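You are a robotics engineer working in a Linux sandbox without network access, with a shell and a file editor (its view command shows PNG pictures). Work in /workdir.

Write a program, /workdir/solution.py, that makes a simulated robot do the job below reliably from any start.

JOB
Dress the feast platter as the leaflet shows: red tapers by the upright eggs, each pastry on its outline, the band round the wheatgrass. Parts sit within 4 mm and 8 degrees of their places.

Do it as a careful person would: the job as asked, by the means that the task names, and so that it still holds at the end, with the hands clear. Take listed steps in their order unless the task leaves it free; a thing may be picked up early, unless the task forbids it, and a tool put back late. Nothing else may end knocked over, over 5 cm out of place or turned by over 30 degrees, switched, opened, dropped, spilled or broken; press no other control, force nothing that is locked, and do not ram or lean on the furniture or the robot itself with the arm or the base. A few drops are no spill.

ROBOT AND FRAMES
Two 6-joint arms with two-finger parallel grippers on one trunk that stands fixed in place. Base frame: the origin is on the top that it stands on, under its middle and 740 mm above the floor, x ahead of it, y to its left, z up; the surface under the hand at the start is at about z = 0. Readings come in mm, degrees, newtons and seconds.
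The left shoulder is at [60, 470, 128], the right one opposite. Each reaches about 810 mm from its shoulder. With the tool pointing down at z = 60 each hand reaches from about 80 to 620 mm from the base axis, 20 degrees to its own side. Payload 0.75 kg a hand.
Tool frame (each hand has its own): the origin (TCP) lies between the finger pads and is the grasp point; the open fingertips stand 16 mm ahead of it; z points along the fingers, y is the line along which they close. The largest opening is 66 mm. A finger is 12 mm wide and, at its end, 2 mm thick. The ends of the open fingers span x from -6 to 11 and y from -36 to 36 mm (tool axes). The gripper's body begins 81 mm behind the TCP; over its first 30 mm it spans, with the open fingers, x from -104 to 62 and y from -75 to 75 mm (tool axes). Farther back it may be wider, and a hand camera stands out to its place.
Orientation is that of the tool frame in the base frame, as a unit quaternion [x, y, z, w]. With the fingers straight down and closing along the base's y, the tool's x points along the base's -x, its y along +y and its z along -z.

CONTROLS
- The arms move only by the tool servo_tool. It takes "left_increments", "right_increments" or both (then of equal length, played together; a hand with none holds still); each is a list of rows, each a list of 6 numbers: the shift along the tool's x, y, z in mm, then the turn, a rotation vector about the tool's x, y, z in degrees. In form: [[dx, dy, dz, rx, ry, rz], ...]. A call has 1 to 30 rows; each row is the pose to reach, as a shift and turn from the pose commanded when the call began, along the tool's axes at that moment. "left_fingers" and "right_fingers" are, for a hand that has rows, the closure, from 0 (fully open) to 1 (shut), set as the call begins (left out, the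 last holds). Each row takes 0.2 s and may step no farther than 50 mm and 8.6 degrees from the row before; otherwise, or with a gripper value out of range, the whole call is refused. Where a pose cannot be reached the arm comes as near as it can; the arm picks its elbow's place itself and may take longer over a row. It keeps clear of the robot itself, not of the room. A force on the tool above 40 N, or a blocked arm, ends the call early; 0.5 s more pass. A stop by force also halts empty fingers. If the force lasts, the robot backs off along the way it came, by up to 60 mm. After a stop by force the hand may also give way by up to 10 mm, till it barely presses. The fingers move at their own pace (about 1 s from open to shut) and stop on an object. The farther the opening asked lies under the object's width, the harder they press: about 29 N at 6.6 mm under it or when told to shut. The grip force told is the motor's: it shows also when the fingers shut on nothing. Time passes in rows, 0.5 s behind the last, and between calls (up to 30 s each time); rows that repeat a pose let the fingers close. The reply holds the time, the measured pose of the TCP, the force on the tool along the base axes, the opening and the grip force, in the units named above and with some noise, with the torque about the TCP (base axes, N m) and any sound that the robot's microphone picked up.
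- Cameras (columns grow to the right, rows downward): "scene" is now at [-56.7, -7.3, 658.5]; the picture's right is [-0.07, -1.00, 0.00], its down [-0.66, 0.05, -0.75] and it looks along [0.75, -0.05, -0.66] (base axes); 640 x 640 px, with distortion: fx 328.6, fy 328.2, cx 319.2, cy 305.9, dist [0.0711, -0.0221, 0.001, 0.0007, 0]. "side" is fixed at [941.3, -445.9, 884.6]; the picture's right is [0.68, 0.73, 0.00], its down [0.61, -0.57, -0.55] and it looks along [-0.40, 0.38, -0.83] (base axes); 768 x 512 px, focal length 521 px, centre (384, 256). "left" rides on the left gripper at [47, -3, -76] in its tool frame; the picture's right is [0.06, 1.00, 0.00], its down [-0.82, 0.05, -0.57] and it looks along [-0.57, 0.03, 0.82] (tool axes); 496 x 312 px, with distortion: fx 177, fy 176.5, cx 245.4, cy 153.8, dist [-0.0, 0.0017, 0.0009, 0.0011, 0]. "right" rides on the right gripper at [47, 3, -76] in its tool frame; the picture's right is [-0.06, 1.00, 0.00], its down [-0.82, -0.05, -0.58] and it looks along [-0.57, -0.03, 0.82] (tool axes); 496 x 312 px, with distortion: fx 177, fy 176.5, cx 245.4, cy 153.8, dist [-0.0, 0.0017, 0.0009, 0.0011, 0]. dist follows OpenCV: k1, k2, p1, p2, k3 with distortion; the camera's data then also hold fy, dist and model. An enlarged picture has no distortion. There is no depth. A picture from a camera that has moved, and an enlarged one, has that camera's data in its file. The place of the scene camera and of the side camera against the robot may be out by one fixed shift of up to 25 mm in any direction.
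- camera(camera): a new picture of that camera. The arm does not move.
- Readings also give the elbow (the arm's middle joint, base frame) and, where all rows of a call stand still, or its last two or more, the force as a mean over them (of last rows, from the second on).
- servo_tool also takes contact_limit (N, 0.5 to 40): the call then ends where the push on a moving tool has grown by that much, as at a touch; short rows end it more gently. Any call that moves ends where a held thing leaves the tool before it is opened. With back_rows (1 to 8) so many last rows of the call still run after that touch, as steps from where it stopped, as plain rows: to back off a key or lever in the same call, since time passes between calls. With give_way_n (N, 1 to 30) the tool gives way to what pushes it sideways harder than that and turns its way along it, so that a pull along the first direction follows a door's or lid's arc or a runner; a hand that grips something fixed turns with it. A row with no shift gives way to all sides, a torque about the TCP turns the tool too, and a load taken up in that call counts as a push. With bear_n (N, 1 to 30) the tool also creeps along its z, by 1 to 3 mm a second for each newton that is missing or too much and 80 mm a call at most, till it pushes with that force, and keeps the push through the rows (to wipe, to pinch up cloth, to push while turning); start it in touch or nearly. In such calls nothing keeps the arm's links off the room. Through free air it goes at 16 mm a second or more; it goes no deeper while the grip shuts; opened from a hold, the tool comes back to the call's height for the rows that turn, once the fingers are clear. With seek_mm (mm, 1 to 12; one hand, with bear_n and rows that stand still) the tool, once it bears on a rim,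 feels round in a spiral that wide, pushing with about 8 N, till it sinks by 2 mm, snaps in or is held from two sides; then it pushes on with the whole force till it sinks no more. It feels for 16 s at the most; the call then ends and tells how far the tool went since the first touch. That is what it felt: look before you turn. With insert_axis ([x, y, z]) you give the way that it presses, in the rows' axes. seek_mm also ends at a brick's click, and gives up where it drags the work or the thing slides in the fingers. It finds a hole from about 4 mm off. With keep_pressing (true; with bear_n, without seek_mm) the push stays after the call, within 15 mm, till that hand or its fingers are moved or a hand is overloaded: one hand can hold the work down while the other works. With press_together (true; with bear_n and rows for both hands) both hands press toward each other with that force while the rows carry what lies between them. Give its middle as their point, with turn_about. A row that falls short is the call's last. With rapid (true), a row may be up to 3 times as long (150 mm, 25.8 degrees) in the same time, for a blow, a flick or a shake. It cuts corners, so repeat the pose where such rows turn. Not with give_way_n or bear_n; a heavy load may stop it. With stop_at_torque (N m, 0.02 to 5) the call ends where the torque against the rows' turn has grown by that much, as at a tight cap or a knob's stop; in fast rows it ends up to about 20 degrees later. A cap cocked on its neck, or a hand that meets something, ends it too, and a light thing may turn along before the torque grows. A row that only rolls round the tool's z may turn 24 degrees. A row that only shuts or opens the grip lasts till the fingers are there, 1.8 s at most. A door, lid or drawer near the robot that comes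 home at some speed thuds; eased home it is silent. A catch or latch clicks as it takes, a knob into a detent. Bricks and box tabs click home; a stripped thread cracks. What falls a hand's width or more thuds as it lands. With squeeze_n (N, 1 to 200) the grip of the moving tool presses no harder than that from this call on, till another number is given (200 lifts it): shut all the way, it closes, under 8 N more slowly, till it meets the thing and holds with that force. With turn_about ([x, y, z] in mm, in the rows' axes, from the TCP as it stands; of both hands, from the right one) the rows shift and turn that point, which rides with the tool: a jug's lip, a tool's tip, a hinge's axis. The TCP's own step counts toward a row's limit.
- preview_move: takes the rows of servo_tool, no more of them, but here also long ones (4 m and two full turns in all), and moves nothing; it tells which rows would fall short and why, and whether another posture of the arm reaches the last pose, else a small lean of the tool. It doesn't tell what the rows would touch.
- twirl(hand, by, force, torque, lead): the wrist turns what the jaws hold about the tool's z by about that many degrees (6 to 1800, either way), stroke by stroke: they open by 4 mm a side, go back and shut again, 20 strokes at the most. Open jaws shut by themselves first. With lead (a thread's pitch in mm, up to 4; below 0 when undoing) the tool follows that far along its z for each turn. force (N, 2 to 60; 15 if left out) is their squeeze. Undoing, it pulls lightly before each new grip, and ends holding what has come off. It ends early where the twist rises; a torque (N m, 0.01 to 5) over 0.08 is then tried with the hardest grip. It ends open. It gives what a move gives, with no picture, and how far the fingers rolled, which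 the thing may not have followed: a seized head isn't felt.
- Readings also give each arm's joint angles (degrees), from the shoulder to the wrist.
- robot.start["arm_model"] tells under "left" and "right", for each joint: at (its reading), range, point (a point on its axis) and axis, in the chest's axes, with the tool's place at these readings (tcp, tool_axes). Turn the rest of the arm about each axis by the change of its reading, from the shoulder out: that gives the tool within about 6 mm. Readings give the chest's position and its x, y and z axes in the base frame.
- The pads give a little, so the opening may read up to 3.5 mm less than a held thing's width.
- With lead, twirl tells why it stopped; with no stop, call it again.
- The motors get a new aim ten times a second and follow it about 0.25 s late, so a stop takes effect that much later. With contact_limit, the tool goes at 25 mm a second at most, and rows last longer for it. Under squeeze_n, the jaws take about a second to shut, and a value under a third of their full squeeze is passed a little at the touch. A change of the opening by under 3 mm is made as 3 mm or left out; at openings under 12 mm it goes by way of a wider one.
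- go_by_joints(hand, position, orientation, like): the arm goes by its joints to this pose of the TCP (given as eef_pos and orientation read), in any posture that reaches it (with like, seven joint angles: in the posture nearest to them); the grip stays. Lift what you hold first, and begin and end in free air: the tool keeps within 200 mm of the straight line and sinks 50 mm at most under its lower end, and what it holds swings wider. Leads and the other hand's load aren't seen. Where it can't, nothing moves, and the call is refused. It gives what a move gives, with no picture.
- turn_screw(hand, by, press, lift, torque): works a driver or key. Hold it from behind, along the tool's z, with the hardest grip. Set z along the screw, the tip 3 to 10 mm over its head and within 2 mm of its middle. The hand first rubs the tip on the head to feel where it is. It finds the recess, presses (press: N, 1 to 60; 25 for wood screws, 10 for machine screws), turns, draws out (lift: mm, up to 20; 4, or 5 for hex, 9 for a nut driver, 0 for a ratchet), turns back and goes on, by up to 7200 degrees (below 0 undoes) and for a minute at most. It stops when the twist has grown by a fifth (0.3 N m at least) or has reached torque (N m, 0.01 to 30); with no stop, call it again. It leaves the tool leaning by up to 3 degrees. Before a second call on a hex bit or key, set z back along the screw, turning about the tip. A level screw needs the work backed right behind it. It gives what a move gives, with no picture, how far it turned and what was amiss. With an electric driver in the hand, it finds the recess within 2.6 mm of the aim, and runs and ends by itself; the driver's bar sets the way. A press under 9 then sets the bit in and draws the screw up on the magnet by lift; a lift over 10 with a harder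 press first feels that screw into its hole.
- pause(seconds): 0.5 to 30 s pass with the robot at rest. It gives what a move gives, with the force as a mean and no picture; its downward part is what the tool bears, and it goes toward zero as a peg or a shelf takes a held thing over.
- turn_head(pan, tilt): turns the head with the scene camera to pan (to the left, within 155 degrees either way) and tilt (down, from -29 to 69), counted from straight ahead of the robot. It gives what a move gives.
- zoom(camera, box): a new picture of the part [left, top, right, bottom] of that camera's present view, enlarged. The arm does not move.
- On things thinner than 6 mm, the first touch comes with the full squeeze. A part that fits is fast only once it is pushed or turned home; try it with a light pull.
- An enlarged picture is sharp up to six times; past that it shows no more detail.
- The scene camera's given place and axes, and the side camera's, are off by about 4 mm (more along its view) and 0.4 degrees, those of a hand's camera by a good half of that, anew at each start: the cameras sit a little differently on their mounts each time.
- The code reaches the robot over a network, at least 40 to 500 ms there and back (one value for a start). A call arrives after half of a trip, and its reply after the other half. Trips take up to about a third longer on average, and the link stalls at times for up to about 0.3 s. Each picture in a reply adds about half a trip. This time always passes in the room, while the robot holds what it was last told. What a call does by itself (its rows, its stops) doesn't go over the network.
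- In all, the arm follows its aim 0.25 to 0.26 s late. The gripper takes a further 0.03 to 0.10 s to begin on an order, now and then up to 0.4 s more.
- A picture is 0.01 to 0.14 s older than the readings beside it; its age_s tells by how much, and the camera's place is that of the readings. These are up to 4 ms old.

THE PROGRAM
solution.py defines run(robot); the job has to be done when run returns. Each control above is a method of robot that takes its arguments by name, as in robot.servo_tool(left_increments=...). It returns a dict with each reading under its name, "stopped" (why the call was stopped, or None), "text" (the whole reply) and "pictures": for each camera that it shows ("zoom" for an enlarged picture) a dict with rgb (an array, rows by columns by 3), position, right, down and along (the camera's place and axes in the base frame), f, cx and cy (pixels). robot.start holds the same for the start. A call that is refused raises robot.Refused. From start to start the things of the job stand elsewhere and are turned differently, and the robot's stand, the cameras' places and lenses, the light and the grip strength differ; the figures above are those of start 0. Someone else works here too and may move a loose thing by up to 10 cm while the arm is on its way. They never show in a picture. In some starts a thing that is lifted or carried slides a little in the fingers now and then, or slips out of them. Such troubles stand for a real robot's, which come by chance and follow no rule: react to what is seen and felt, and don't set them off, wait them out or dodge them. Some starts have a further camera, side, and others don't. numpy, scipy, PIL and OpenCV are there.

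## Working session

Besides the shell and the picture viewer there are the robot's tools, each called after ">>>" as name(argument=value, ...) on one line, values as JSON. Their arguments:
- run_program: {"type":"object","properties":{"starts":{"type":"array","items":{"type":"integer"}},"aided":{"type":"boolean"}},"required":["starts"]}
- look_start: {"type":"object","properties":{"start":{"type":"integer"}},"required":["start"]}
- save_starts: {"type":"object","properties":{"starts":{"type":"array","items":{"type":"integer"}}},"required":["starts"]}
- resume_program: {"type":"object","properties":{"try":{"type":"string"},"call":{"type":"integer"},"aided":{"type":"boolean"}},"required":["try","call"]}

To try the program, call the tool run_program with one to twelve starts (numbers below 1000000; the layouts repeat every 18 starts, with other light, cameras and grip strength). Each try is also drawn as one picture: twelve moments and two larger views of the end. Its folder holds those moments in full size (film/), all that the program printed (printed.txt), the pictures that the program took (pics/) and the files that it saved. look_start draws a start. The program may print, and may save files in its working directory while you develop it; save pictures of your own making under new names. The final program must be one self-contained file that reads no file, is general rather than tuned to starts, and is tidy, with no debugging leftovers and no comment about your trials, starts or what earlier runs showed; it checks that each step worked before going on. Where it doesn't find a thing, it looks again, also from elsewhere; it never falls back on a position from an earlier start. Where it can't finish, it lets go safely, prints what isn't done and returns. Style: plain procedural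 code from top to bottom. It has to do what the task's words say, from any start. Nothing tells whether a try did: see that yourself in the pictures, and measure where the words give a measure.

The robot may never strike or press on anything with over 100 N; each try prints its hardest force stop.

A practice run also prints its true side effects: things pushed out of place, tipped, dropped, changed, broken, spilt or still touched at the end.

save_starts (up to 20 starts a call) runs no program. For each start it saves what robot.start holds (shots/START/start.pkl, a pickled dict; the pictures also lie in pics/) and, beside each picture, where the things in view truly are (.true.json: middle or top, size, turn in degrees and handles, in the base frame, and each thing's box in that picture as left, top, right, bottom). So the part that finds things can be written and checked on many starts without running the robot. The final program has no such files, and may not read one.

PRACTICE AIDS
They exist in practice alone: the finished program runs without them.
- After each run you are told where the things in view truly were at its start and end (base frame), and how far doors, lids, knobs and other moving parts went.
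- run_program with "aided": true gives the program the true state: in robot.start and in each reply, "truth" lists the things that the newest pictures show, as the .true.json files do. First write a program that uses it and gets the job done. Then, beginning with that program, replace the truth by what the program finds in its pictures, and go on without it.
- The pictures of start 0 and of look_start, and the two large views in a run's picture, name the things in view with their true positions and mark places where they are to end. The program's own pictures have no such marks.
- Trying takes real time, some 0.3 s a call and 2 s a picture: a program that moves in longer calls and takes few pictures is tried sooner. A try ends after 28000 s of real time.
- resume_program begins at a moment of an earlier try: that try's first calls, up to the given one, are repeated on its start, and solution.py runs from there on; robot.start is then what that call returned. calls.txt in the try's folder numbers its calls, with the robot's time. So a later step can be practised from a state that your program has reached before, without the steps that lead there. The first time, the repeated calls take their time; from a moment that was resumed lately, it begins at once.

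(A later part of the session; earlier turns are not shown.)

```bash
cd /workdir && ls && cat /tmp/perch_new.txt | tail -20; ps aux | grep python | head
```

```text
__pycache__
build.sh
dev
log.txt
mont.py
pics
runs
shots
solution.py
src
src_016
src_017
src_018
src_019
src_021b
src_022
src_023
src_025
src_026
src_033
start0
0.00 pakh tilt 91 h 0 r 140 1s [] l upended pakhla lean 1 open 51 -> [500. 345.  22.] tilt 43 lean 47
0.01 shek tilt 176 h 0 r 217 1s [] l overturned she lean 14 open 55 -> [550. 344.  32.] tilt 176 lean 14
0.02 pakh tilt 90 h 0 r 202 1s [] l upended pakhla lean 2 open 51 -> [423. 301.  22.] tilt 43 lean 47
0.03 band tilt 10 h 0 r 54 0s [] r band lean 29 open 66 -> [512. -53.  41.] tilt 0 lean 20
0.04 pakh tilt 1 h 0 r 322 1s [] l pakhlava lean 5 open 53 -> [480.  65.   5.] tilt 0 lean 5
0.05 shek tilt 15 h 0 r 151 1s [] l shekerbura lean 22 open 55 -> [482. 337.  10.] tilt 0 lean 35
0.06 pakh tilt 89 h 0 r 134 1s [] l upended pakhla lean 3 open 51 -> [551. 316.  22.] tilt 43 lean 47
0.07 pakh tilt 1 h 53 r 126 0s [] l pakhlava lean 5 open 53 -> [400.   7.   5.] tilt 0 lean 5
0.08 shek tilt 98 h 0 r 87 3s [] l overturned she lean 16 open 66 TWIST
0.09 pakh tilt 17 h 0 r 193 1s [] l pakhlava lean 21 open 64 -> [400.   7.   5.] tilt 0 lean 5
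1.00 band tilt 1 h 0 r 264 0s [] r band lean 19 open 66 -> [530. -43.  41.] tilt 0 lean 20
1.02 yell tilt 95 h 16 r 304 1s [] r yellow taper lean 46 open 31 -> [498. -99.   5.] tilt 0 lean 50
1.03 egg tilt 19 h 7 r 152 0s [] r egg lean 12 open 66 -> [ 591. -149.    7.] tilt 0 lean 10
1.04 pakh tilt 90 h 0 r 352 1s [] l upended pakhla lean 1 open 51 -> [520. 285.  22.] tilt 43 lean 47
1.05 shek tilt 19 h 0 r 187 0s [] l shekerbura lean 3 open 55 -> [469.  62.   5.] tilt 0 lean 21
agent    13252  0.0  0.0   4320  2680 ?        S    04:51   0:00 grep python
```

```bash
cd /workdir && cat build.sh; ls dev runs | tr '\n' ' ' | head -c 6000; cat dev/modes.py; wc src/*.py
```

```text
#!/bin/sh
# build.sh [hook ...]: solution.py = src/p*.py + hooks
cd /workdir; cat src/p*.py > solution.py; for h in "$@"; do cat dev/$h.py >> solution.py; done; python3 -m py_compile solution.py && wc -l solution.py
dev: base.py brief.sh camstats.py carries.pkl cases.py collect1.py ctx.sh ed.py errfit.py evalrun.py expA.py expB.py expC.py found032.pkl hook_collect.py hook_drop.py hook_far.py hook_log.py hook_perch.py hook_settle.py hook_short.py hook_skew.py hook_survey.py hook_wedge.py hunt1.py layouts.py lib.py lint.py modes.py ov.py plot.py recs.py seg.sh shape.py slide.py slips.py strokes.py t_bias.py t_calib.py t_calib2.py t_calib3.py t_carry.py t_cast.py t_fallen.py t_false.py t_far.py t_first.py t_held.py t_hunt.py t_inspect.py t_margin.py t_nudge.py t_perch.py t_plan.py t_push.py t_recheck.py t_rim.py t_route.py t_search.py t_seq.py t_survey.py takes.py viz.py worlds.pkl worlds18.pkl  runs: 002_start2 003_start2 003_start3 003_start7 004_start2 004_start7 005_start2 006_start0 006_start1 007_start2 008_start4 009_start11 009_start13 009_start15 009_start17 009_start3 009_start5 009_start6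 009_start7 009_start8 009_start9 010_start10 010_start12 010_start14 010_start16 010_start2 010_start4 011_start0 011_start1 012_start0 012_start1 013_start0 014_start0 014_start1 015_start3 016_start0 016_start10 016_start11 016_start12 016_start13 016_start2 016_start4 016_start5 016_start6 016_start7 016_start8 016_start9 017_start0 017_start10 017_start11 017_start12 017_start14 017_start15 017_start16 017_start17 017_start3 017_start6 017_start7 017_start9 018_start1 018_start13 018_start2 018_start4 018_start5 018_start8 019_start1 019_start10 019_start12 019_start13 019_start15 019_start16 019_start2 019_start4 019_start5 019_start6 019_start8 019_start9 020_start1 020_start13 020_start5 020_start8 021_start0 021_start10 021_start11 021_start14 021_start17 021_start28 021_start3 021_start31 021_start33 021_start46 021_start6 021_start7 022_start100 022_start118 022_start136 022_start154 022_start172 022_start190 022_start208 022_start226 022_start64 022_start82 023_start10 023_start100 023_start118 023_start136 023_start28 023_start46 023_start64 023_start82 024_start10 024_start100 024_start118 024_start136 024_start28 024_start46 024_start64 025_start360 025_start361 025_start363 025_start367 025_start369 025_start370 025_start371 025_start373 025_start374 025_start375 025_start376 025_start377 031_start1005 031_start1008 031_start1014 031_start1020 031_start1024 031_start1028 031_start1043 031_start1054 031_start1070 031_start1084 031_start1085 031_start377 032_start0 032_start1 032_start12 032_start14 032_start3 032_start4 032_start5 032_start7 032_start8 032_start9 033_start378 033_start379 033_start381 033_start382 033_start384 033_start385 033_start389 033_start392 033_start393 033_start395 _A=((),dict(band=1,hlava=1,rbura=1),0.3)
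_B=((),dict(taper=1,egg=1,hlava=1),0.15)
_C=((),dict(hlava=2,rbura=1),0.15)
_MODES={11:_A,6:_A,2:_A,14:_A,7:_B,0:_B,9:_B,16:_B,17:_C,15:_C,4:_C,10:_C}
   292   1514  12246 src/p1_base.py
   203   1312  10415 src/p2_see.py
   255   1533  12787 src/p3a_models.py
   209   1447  11582 src/p3b_fit.py
   392   2671  20389 src/p3c_world.py
   132    941   7412 src/p3d_hunt.py
   159   1085   7731 src/p4_move.py
    83    458   4074 src/p5_calib.py
   288   2188  15953 src/p6_plan.py
   425   2311  19134 src/p7_act.py
  2438  15460 121723 total
```

```bash
cd /workdir && cat src/p1_base.py src/p2_see.py
```

```text
"""Dress the feast platter: wheatgrass, band, tapers, eggs, pakhlava, shekerbura.

Neither arm reaches the far side of the platter, so both hands turn it by its rim
between placements and turn it back at the end. Units are mm and degrees.
"""
import itertools

import cv2
import numpy as np
from numpy.lib.stride_tricks import sliding_window_view
from scipy.spatial import ConvexHull
from scipy.spatial.transform import Rotation

inv, norm = np.linalg.inv, np.linalg.norm
HANDS = ("left", "right")
ARM = {}
LENS = {}
WORLD = {}


class Trouble(Exception):
    """A step did not work."""


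# ---------------------------------------------------------------- geometry

def frame(position=(0, 0, 0), rotation=np.eye(3)):
    position, rotation = np.asarray(position, float), np.asarray(rotation, float)
    pose = np.zeros(np.broadcast_shapes(position.shape[:-1], rotation.shape[:-2]) + (4, 4))
    pose[..., :3, :3], pose[..., :3, 3], pose[..., 3, 3] = rotation, position, 1
    return pose


def turn(axis, angle):
    angle = np.radians(angle)
    k = "xyz".index(axis)
    i, j = (k + 1) % 3, (k + 2) % 3
    pose = np.zeros(np.shape(angle) + (4, 4))
    pose[..., k, k] = pose[..., 3, 3] = 1
    pose[..., i, i] = pose[..., j, j] = np.cos(angle)
    pose[..., j, i], pose[..., i, j] = np.sin(angle), -np.sin(angle)
    return pose


def shift(x=0.0, y=0.0, z=0.0):
    return frame(np.stack(np.broadcast_arrays(x, y, z), -1))


def to_row(pose):
    return np.r_[pose[:3, 3], Rotation.from_matrix(pose[:3, :3]).as_rotvec(degrees=True)]


def from_row(row):
    return frame(row[:3], Rotation.from_rotvec(row[3:], degrees=True).as_matrix())


def apply(pose, points):
    return np.asarray(points, float) @ pose[:3, :3].T + pose[:3, 3]


def unit(vectors):
    return vectors / np.maximum(norm(vectors, axis=-1, keepdims=True), 1e-9)


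def wrap(angle, period=360):
    return (angle + period / 2) % period - period / 2


def heading(vector):
    return np.degrees(np.arctan2(vector[..., 1], vector[..., 0]))


def angle_between(a, b):
    return np.degrees(np.arccos(np.clip(np.sum(unit(np.asarray(a)) * unit(np.asarray(b)), -1), -1, 1)))


def circle(radius, height, count):
    angles = np.arange(count) * 2 * np.pi / count
    return np.c_[radius * np.cos(angles), radius * np.sin(angles), np.full(count, float(height))]


def faces(corners):
    return np.unique(ConvexHull(corners).equations.round(3), axis=0)


def jacobian(function, count, step=1e-3):
    value = function(np.zeros(count))
    return value, np.array([(function(step * e) - value) / step for e in np.eye(count)]).T


# ---------------------------------------------------------------- the arms' kinematics

SIDE = {"left": -1.0, "right": 1.0}
SHOULDER = {"left": np.array([60.0, 470, 128]), "right": np.array([60.0, -470, 128])}
UPPER_ARM, FOREARM, HAND_LENGTH = np.hypot(60, 300), 300.0, 199.7
ELBOW_SET = np.degrees(np.arctan2(60, 300))
JOINT_LOW = np.array([-120, -60, 26, -125, 12, -168])
JOINT_HIGH = np.array([120, 67, 150, 125, 122, 168])


def links(hand, q):
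    """Frames of the six joints and of the tool, as the robot reckons them."""
    side, q = SIDE[hand], np.asarray(q)
    steps = (frame(SHOULDER[hand]) @ turn("z", side * q[..., 0]), turn("y", q[..., 1]),
             shift(60, 0, 300) @ turn("y", q[..., 2]), turn("z", side * q[..., 3]),
             shift(z=FOREARM) @ turn("y", q[..., 4]), turn("z", side * q[..., 5]), shift(z=HAND_LENGTH))
    return list(itertools.accumulate(steps, np.matmul))


def link_angles(hand, pose):
    """The inverse of links; out of reach the elbow comes out straight."""
    side = SIDE[hand]
    wrist = pose[..., :3, 3] - HAND_LENGTH * pose[..., :3, 2] - SHOULDER[hand]
    azimuth, span = heading(wrist), np.minimum(norm(wrist, axis=-1), UPPER_ARM + FOREARM - 1e-6)
    bend = np.degrees(np.arccos((span ** 2 - UPPER_ARM ** 2 - FOREARM ** 2) / (2 * UPPER_ARM * FOREARM)))
    inner = np.degrees(np.arccos((span ** 2 + UPPER_ARM ** 2 - FOREARM ** 2) / (2 * UPPER_ARM * span)))
    upper = angle_between(wrist, [0, 0, 1]) - inner
    rest = turn("y", -upper - bend) @ turn("z", -azimuth) @ pose
    return np.stack([side * azimuth, upper - ELBOW_SET, bend + ELBOW_SET, side * heading(rest[..., :, 2]),
                     np.degrees(np.arccos(np.clip(rest[..., 2, 2], -1, 1))),
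                     side * np.degrees(np.arctan2(rest[..., 2, 1], -rest[..., 2, 0]))], -1)


def tool_at(hand, q):
    """Where the tool truly is at these joint readings."""
    return ARM[hand]["base"] @ links(hand, q + ARM[hand]["offsets"])[-1]


def joints_for(hand, pose):
    return link_angles(hand, inv(ARM[hand]["base"]) @ pose) - ARM[hand]["offsets"]


def joint_margin(hand, q):
    """How many degrees the posture is inside the range that is worked in."""
    straight = q[..., 2] + ARM[hand]["offsets"][2] - JOINT_LOW[2] + 3
    return np.minimum(np.minimum(q - JOINT_LOW, JOINT_HIGH - q).min(-1), straight)


def allowed(q):
    """The nearest posture that keeps off the joints' stops."""
    return np.clip(q, JOINT_LOW - [20, 20, 12, 20, 7, 4], JOINT_HIGH + [20, 2, 20, 20, 2.5, 4])


def tool(hand):
    return tool_at(hand, ARM[hand]["q"])


# ---------------------------------------------------------------- moving soft joints

FRICTION = np.array([0.15, 0.78, 0.43, 0.2, 0.17, 0.14])
SAG = np.array([0, 1.15, 0.3, 0.55, 0.22, 0])


def reading_pose(reply, hand):
    return frame(reply[hand + "_eef_pos"], Rotation.from_quat(reply[hand + "_orientation"]).as_matrix())


def note(reply):
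    for hand in HANDS:
        ARM[hand].update(q=link_angles(hand, reading_pose(reply, hand)), gap=reply[hand + "_finger_gap"],
                         angles=np.delete(reply[hand + "_joint angles"], 2))
    WORLD["slipped"] |= "held thing left" in (reply.get("stopped") or "")
    return reply


def lag_terms(hand, q, way):
    """Per joint: a constant, its share of the weight and its direction of travel."""
    parts = links(hand, q)
    weights = {1: ((20, 0, 206), 0.8), 2: ((0, 0, 170), 0.8), 5: ((-15, 0, 55), 0.85)}
    load = np.zeros(6)
    for joint, axis in ((1, parts[1][:3, 1]), (2, parts[2][:3, 1]), (3, SIDE[hand] * parts[3][:3, 2]),
                        (4, parts[4][:3, 1])):
        for link, (centre, mass) in weights.items():
            if link >= joint:
                lever = apply(parts[link], centre) - parts[joint][:3, 3]
                load[joint] += np.cross(lever, [0, 0, -mass]) @ axis
    return np.c_[np.ones(6), load / [1, 850, 400, 50, 50, 1], way]


def learn_lag(hand, aim, way):
    """Update the model of how far each joint comes to rest from its command."""
    arm = ARM[hand]
    terms = lag_terms(hand, arm["q"], way)
    for j in np.nonzero(way)[0]:
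        surprise = aim[j] - arm["q"][j] - terms[j] @ arm["lag"][j]
        spread = arm["lag_spread"][j] + np.diag([0.015, 0.005, 0.005]) ** 2
        gain = spread @ terms[j] / (terms[j] @ spread @ terms[j] + (0.1 + 0.3 * FRICTION[j]) ** 2)
        arm["lag"][j] += gain * np.clip(surprise, -1, 1)
        arm["lag_spread"][j] = spread - np.outer(gain, terms[j] @ spread)


def anchor(robot, hand):
    """Tell the arm a pose outright, so that later increments count from a known command."""
    arm = ARM[hand]
    arm["sent"] = links(hand, arm["q"] + np.sum(lag_terms(hand, arm["q"], np.zeros(6)) * arm["lag"], 1))[-1]
    note(robot.go_by_joints(hand=hand, position=arm["sent"][:3, 3].tolist(),
                            orientation=Rotation.from_matrix(arm["sent"][:3, :3]).as_quat().tolist(),
                            like=np.insert(arm["angles"], 2, 0).tolist()))


def commands(hand, path):
    """Poses to command so that the joints follow the path in spite of sag and friction."""
    arm = ARM[hand]
    rest, way, poses = arm["q"].copy(), np.zeros(6), []
    for q in path:
        moving = np.abs(q - rest) > 0.04
        way, rest = np.where(moving, np.sign(q - rest), way), np.where(moving, q, rest)
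        aim = q + np.sum(lag_terms(hand, q, way) * arm["lag"], 1)
        poses.append(links(hand, allowed(aim))[-1])
    travelled = np.abs(path[-1] - [arm["q"], *path][max(0, len(path) - 4)]) > 0.5
    return poses, aim, way * travelled


def send(robot, poses, **options):
    """Command a list of poses for each hand, together; returns why it stopped, if it did."""
    rows = {hand: [ARM[hand]["sent"]] for hand in poses}
    for k in range(max(map(len, poses.values())) + 1):
        steps = {hand: to_row(inv(rows[hand][-1]) @ poses[hand][min(k, len(poses[hand]) - 1)]) for hand in poses}
        pieces = 1 + int(max(max(norm(step[:3]) / 48, norm(step[3:]) / 8.4) for step in steps.values()))
        for hand in poses:
            rows[hand] += [rows[hand][-1] @ from_row(steps[hand] * (n + 1) / pieces) for n in range(pieces)]
    for first in range(1, len(rows[hand]), 30):
        batch = {hand: rows[hand][first:first + 30] for hand in poses}
        reply = note(robot.servo_tool(**options, **{
            hand + "_increments": [to_row(inv(ARM[hand]["sent"]) @ pose).tolist() for pose in batch[hand]]
            for hand in poses}))
        for hand in poses:
            ARM[hand]["sent"] = reading_pose(reply, hand) if reply["stopped"] else batch[hand][-1]
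        if reply["stopped"]:
            return reply["stopped"]
        for hand in poses:
            if np.abs(link_angles(hand, ARM[hand]["sent"]) - ARM[hand]["q"])[:3].max() > 7:
                anchor(robot, hand)
                return "the arm fell short"
    return None


def drive(robot, paths, free=True, **options):
    """Follow a list of joint postures with each hand; returns why it stopped, if it did."""
    plans = {hand: commands(hand, path) for hand, path in paths.items()}
    stopped = send(robot, {hand: plans[hand][0] for hand in paths}, **options)
    if free and not stopped:
        for hand in paths:
            learn_lag(hand, *plans[hand][1:])
    return stopped


def line(hand, start, end, pace, spin=5.0):
    """Joint postures along a straight move, at most pace mm and spin degrees a row."""
    step = to_row(inv(start) @ end)
    count = 1 + int(max(norm(step[:3]) / pace, norm(step[3:]) / spin))
    return [allowed(joints_for(hand, start @ from_row(step * (k + 1) / count))) for k in range(count)]


def settle(robot, hand, pose, point=(0, 0, 0), sideways=0.8, upright=1.3, tries=5):
    """Trim the tool till a point on it is where the pose puts it; returns the error that is left.

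    Small errors are taken up by elbow and wrist, which stick less than the shoulder.
    """
    arm = ARM[hand]
    for count in range(tries + 1):
        def misfit(change):
            now = tool_at(hand, arm["q"] + change)
            return np.r_[apply(now, point) - apply(pose, point), to_row(inv(pose) @ now)[3:] * [0.3, 0.3, 1]]
        error, slope = jacobian(misfit, 6)
        blocked = count > 2 and norm(error[:3]) > 9
        there = norm(error[:2]) < sideways and abs(error[2]) < upright and norm(error[3:]) < 1
        if count == tries or blocked or there:
            return error[:3]
        used = np.arange(6) >= (0 if norm(error[:3]) > 5 or norm(error[3:5]) > 0.6 else 2)
        change = np.zeros(6)
        change[used] = -np.linalg.lstsq(slope[:, used], error, rcond=None)[0]
        way = np.sign(change) * (np.abs(change) > 0.05)
        middle = np.sum(lag_terms(hand, arm["q"], np.zeros(6)) * arm["lag"], 1)
        pull = link_angles(hand, arm["sent"]) - arm["q"] - middle
        friction = np.maximum(arm["lag"][:, 2], FRICTION)
        pull = np.where(way == 0, 0.5 * pull, way * np.clip(way * pull, 0.5 * friction, 1.6 * friction))
        stopped = send(robot, {hand: [links(hand, allowed(arm["q"] + middle + pull + 0.8 * change))[-1]]})
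        if stopped:
            raise Trouble(f"the {hand} hand was stopped: {stopped}")


def closure(gap):
    return float(np.clip(1 - gap / 66, 0, 1))


def fingers(robot, gaps, squeeze=None, rows=5):
    """Set the opening of one or both hands while the arms stand still."""
    options = {} if squeeze is None else {"squeeze_n": squeeze}
    for hand, gap in gaps.items():
        options.update({hand + "_increments": [[0.0] * 6] * rows, hand + "_fingers": closure(gap)})
    return note(robot.servo_tool(**options))["stopped"]


# ---------------------------------------------------------------- pictures

def given_pose(picture):
    axes = np.array([picture["right"], picture["down"], picture["along"]], float).T
    return frame(picture["position"], Rotation.from_matrix(axes).as_matrix())


def camera_pose(camera):
    return WORLD["scene"] if camera == "scene" else tool(camera) @ ARM[camera]["mount"]


def project(view, points):
    local = apply(inv(view["pose"]), points)
    return local[..., :2] / np.maximum(local[..., 2:], 1) * view["f"] + view["centre"]


def rays(view, pixels):
    local = (np.asarray(pixels, float) - view["centre"]) / view["f"]
    return unit(np.concatenate([local, np.ones(local.shape[:-1] + (1,))], -1) @ view["pose"][:3, :3].T)


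def at_height(view, pixels, height):
    """The points at that height which the pixels show."""
    ray, eye = rays(view, pixels), view["pose"][:3, 3]
    return eye + ray * (height - eye[2]) / np.minimum(ray[..., 2:], -1e-3)


def sample(image, pixels):
    """Interpolated values at the pixels, not-a-number outside the picture."""
    flat = pixels.reshape(-1, 2).astype(np.float32) - 0.5
    grid = np.pad(flat, ((0, 1000 - len(flat) % 1000), (0, 0))).reshape(-1, 1000, 2)
    values = cv2.remap(image, grid[..., 0], grid[..., 1], cv2.INTER_LINEAR, borderValue=(np.nan,) * 4)
    return values.reshape((-1,) + image.shape[2:])[:len(flat)].reshape(pixels.shape[:-1] + image.shape[2:])


def look(robot, camera, points=None):
    """An enlarged picture that takes in the given points, or the whole view."""
    lens = LENS[camera]
    size = np.array(lens["rgb"].shape[1::-1], float)
    middle, share = size / 2, 1.0
    if points is not None:
        local = apply(inv(camera_pose(camera)), points)
        flat = np.clip(local[:, :2] / np.maximum(local[:, 2:], 10), -1.6, 1.6)
        k1, k2 = np.asarray(lens.get("dist", (0, 0)))[:2]
        square = np.sum(flat ** 2, 1, keepdims=True)
        pixels = np.clip(flat * (1 + k1 * square + k2 * square ** 2) * lens["f"] + [lens["cx"], lens["cy"]], 0, size)
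        share = np.clip(np.max(np.ptp(pixels, axis=0) / size), 1 / 6, 1)
        middle = np.clip((pixels.min(0) + pixels.max(0)) / 2, share * size / 2, size - share * size / 2)
    window = np.r_[middle - share * size / 2, middle + share * size / 2].round().astype(int).tolist()
    return as_view(camera, robot.zoom(camera=camera, box=window)["pictures"]["zoom"])


def as_view(camera, picture):
    view = dict(camera=camera, image=picture["rgb"].astype(np.float32) * LENS[camera]["gain"], f=picture["f"],
                centre=np.array([picture["cx"], picture["cy"]]), pose=WORLD["scene"], arms=arm_bodies(camera))
    if camera != "scene":
        view["q"] = link_angles(camera, given_pose(picture) @ inv(ARM[camera]["given_mount"]))
        view["tool"] = tool_at(camera, view["q"])
        view["pose"] = view["tool"] @ ARM[camera]["mount"]
    return view


def around(centre, radius, low=0.0, high=0.0):
    """Points that span an upright cylinder, to aim a picture at."""
    return np.vstack([circle(radius, low, 12), circle(radius, high, 12)]) + [centre[0], centre[1], 0]


def top_view(view, centre, half, height, scale):
    """The picture laid flat at a height: columns run along x, rows along y."""
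    ticks = np.arange(-half, half + scale / 2, scale)
    x, y = np.meshgrid(centre[0] + ticks, centre[1] + ticks)
    return sample(view["image"], project(view, np.stack([x, y, np.full(x.shape, height)], -1)))


def edge_points(corners, spacing):
    """Points along a closed anticlockwise outline, and its outward normals there."""
    points, normals = [], []
    for a, b in zip(corners, np.roll(corners, -1, 0)):
        count = max(1, int(norm(b - a) / spacing))
        points += [a + (b - a) * (k + 0.5) / count for k in range(count)]
        normals += [unit(np.r_[b[1] - a[1], a[0] - b[0], np.zeros(len(a) - 2)])] * count
    return np.array(points), np.array(normals)


def peak_offset(score, offsets):
    """Where each row of scores peaks, between the samples, and how high."""
    k = np.argmax(score[:, 1:-1], 1) + 1
    before, top, after = (score[np.arange(len(k)), k + n] for n in (-1, 0, 1))
    nudge = np.clip(0.5 * (before - after) / np.minimum(before - 2 * top + after, -1e-6), -1, 1)
    return offsets[k] + nudge * (offsets[1] - offsets[0]), top, k


# ---------------------------------------------------------------- the platter

FLOOR = 5.0
DIAMOND_MARK = np.array([[86.2, 0, 0], [122, -21.8, 0], [157.8, 0, 0], [122, 21.8, 0]])
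MOON_MARK = np.array([[105.6 + 39 * np.cos(a), 37.3 * np.sin(a), 0] for a in np.radians(np.arange(-90, 91, 7.5))])
MARKS = ([apply(turn("z", a), DIAMOND_MARK) for a in range(30, 360, 60)]
         + [apply(turn("z", a), MOON_MARK) for a in range(0, 360, 120)])
MARK_POINTS, MARK_NORMALS = (np.vstack(part) for part in zip(*[edge_points(mark, 2.5) for mark in MARKS]))


def warmth(colours):
    """Nought on white and grey, high on copper."""
    return (colours[..., 0] - colours[..., 2]) / (colours[..., 0] + colours[..., 2] + 10)


def mark_edges(view, platter, reach):
    """Find the white outlines' edges near where they are expected."""
    points, normals = apply(platter, MARK_POINTS), MARK_NORMALS @ platter[:3, :3].T
    pixels = project(view, points)
    along = unit(project(view, points + np.cross([0, 0, 0.5], normals)) - pixels)
    across = along[:, ::-1] * [1, -1]
    across *= np.sign(np.sum(across * (project(view, points + 0.5 * normals) - pixels), 1))[:, None]
    offsets = np.arange(-reach - 3, reach + 3.01, 0.5)
    colours = np.nan_to_num(sample(view["image"], pixels[:, None] + across[:, None] * offsets[:, None]))
    warm, lit = warmth(colours), colours[..., 0] > 45
    step = warm[:, 12:] - warm[:, :-12]
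    fitting = (warm[:, :-12] < 0.2) & (step > 0.09) & lit[:, :-12] & lit[:, 12:]
    drop = colours[:, 5:-7, 2] - colours[:, 7:-5, 2]
    found, strength, k = peak_offset(drop * cv2.dilate(np.uint8(fitting), np.ones((1, 3))), offsets[6:-6])
    good = (strength > 12) & fitting[np.arange(len(k)), k]
    glare = colours[np.arange(len(k)), k + 12, 2] / (colours[np.arange(len(k)), k, 2] + 1)
    return good, pixels + across * found[:, None], across, np.clip(glare, 0, 1.2)


def fit_marks(view, platter, spread, reaches):
    """Adjust the platter's pose to one picture; returns it, its information and the edges that agree."""
    start, bias = platter, np.zeros(3)
    prior = np.diag(1 / np.r_[spread, 0.3, 0.3, 1.0] ** 2)
    for reach in reaches:
        good, found, across, glare = mark_edges(view, platter, reach)
        if good.sum() < 12:
            return start, prior[:6, :6], 0
        for _ in range(3):
            def misfit(change):
                wider, blur, shine = bias + change[6:]
                pixels = project(view, apply(platter @ from_row(change[:6]), MARK_POINTS + wider * MARK_NORMALS))
                return (np.sum((pixels - found) * across, 1) + blur + shine * glare)[good]
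            error, slope = jacobian(misfit, 9)
            weight = 1 / (0.3 * (1 + (4 * error / reach) ** 2)) ** 2
            information = slope.T @ (slope * weight[:, None]) + prior
            gone = np.r_[to_row(inv(start) @ platter), bias]
            change = -np.linalg.solve(information, slope.T @ (weight * error) + prior @ gone)
            platter, bias = platter @ from_row(change[:6]), bias + change[6:]
    return platter, inv(inv(information)[:6, :6]), int(np.sum(np.abs(error) < 0.8))


def search_platter(view, centre, half, yaws):
    """The platter's rough pose, by matching its pattern over a wide area."""
    image = np.nan_to_num(top_view(view, centre, half + 180, FLOOR, 3))
    lit, warm = np.float32(image[..., 0] > 45), np.clip(warmth(image), 0.03, 0.55)
    weight = cv2.GaussianBlur(lit, (0, 0), 9) + 1e-3
    flat = lit * (cv2.GaussianBlur(warm * lit, (0, 0), 9) / weight - warm)
    flat /= np.sqrt(cv2.GaussianBlur(flat ** 2, (0, 0), 9) / weight) + 0.05
    best = (-np.inf, None)
    for yaw in yaws:
        pattern = np.zeros((121, 121), np.float32)
        cv2.circle(pattern, (60, 60), 59, 0.4, -1)
        cv2.circle(pattern, (60, 60), 55, -0.4, -1)
        for mark in MARKS:
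            cv2.fillPoly(pattern, [np.int32((apply(turn("z", yaw), mark)[:, :2] / 3 + 60) * 16)], 1.0, shift=4)
        _, score, _, at = cv2.minMaxLoc(cv2.matchTemplate(flat, pattern, cv2.TM_CCORR))
        if score > best[0]:
            best = (score, shift(*(np.asarray(centre[:2]) - half + 3 * np.array(at)), FLOOR) @ turn("z", yaw))
    return best[1]


def best_fit(view, guesses):
    return max((fit_marks(view, guess, [20, 20, 20, 5, 5, 5], (16, 12, 8, 6, 4, 3, 2)) for guess in guesses),
               key=lambda fit: fit[2])


def balance(view, guesses):
    """Set the colour gains of this picture and of its camera so that the outlines come out an even white."""
    casts = np.float32([[1, 1, 1], [0.9, 1, 1.25], [0.85, 1.05, 1.5], [1.1, 1, 0.85]])
    (platter, _, count), cast = max(((best_fit(dict(view, image=view["image"] * cast), guesses), cast)
                                     for cast in casts), key=lambda trial: trial[0][2])
    if count >= 120:
        colours = sample(view["image"], project(view, apply(platter, MARK_POINTS - 5 * MARK_NORMALS)))
        gain = np.float32(200 / np.median(colours[(warmth(colours * cast) < 0.25) & (colours[:, 0] > 60)], 0))
        view["image"], LENS[view["camera"]]["gain"] = view["image"] * gain, LENS[view["camera"]]["gain"] * gain


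def level_world(robot):
    """Find the platter and correct the scene camera's pose so that the platter lies level on the table."""
    centre = np.array([510.0, 0])
    for half in (180, 300):
        view = look(robot, "scene", around(centre, half + 150))
        platter = search_platter(view, centre, half, range(-60, 60, 3))
        view = look(robot, "scene", around(platter[:3, 3], 185))
        balance(view, [platter])
        platter, _, count = fit_marks(view, platter, [10, 10, 20, 1, 1, 3], (16, 10, 6, 3))
        if count > 150:
            break
    else:
        raise Trouble("the platter was not found")
    view = look(robot, "scene", around(platter[:3, 3], 170))
    platter = fit_marks(view, platter, [10, 10, 20, 1, 1, 3], (4, 2, 2))[0]
    level = shift(*platter[:2, 3], FLOOR) @ turn("z", heading(platter[:3, 0]))
    WORLD.update(scene=level @ inv(platter) @ WORLD["scene"], platter=level)
```

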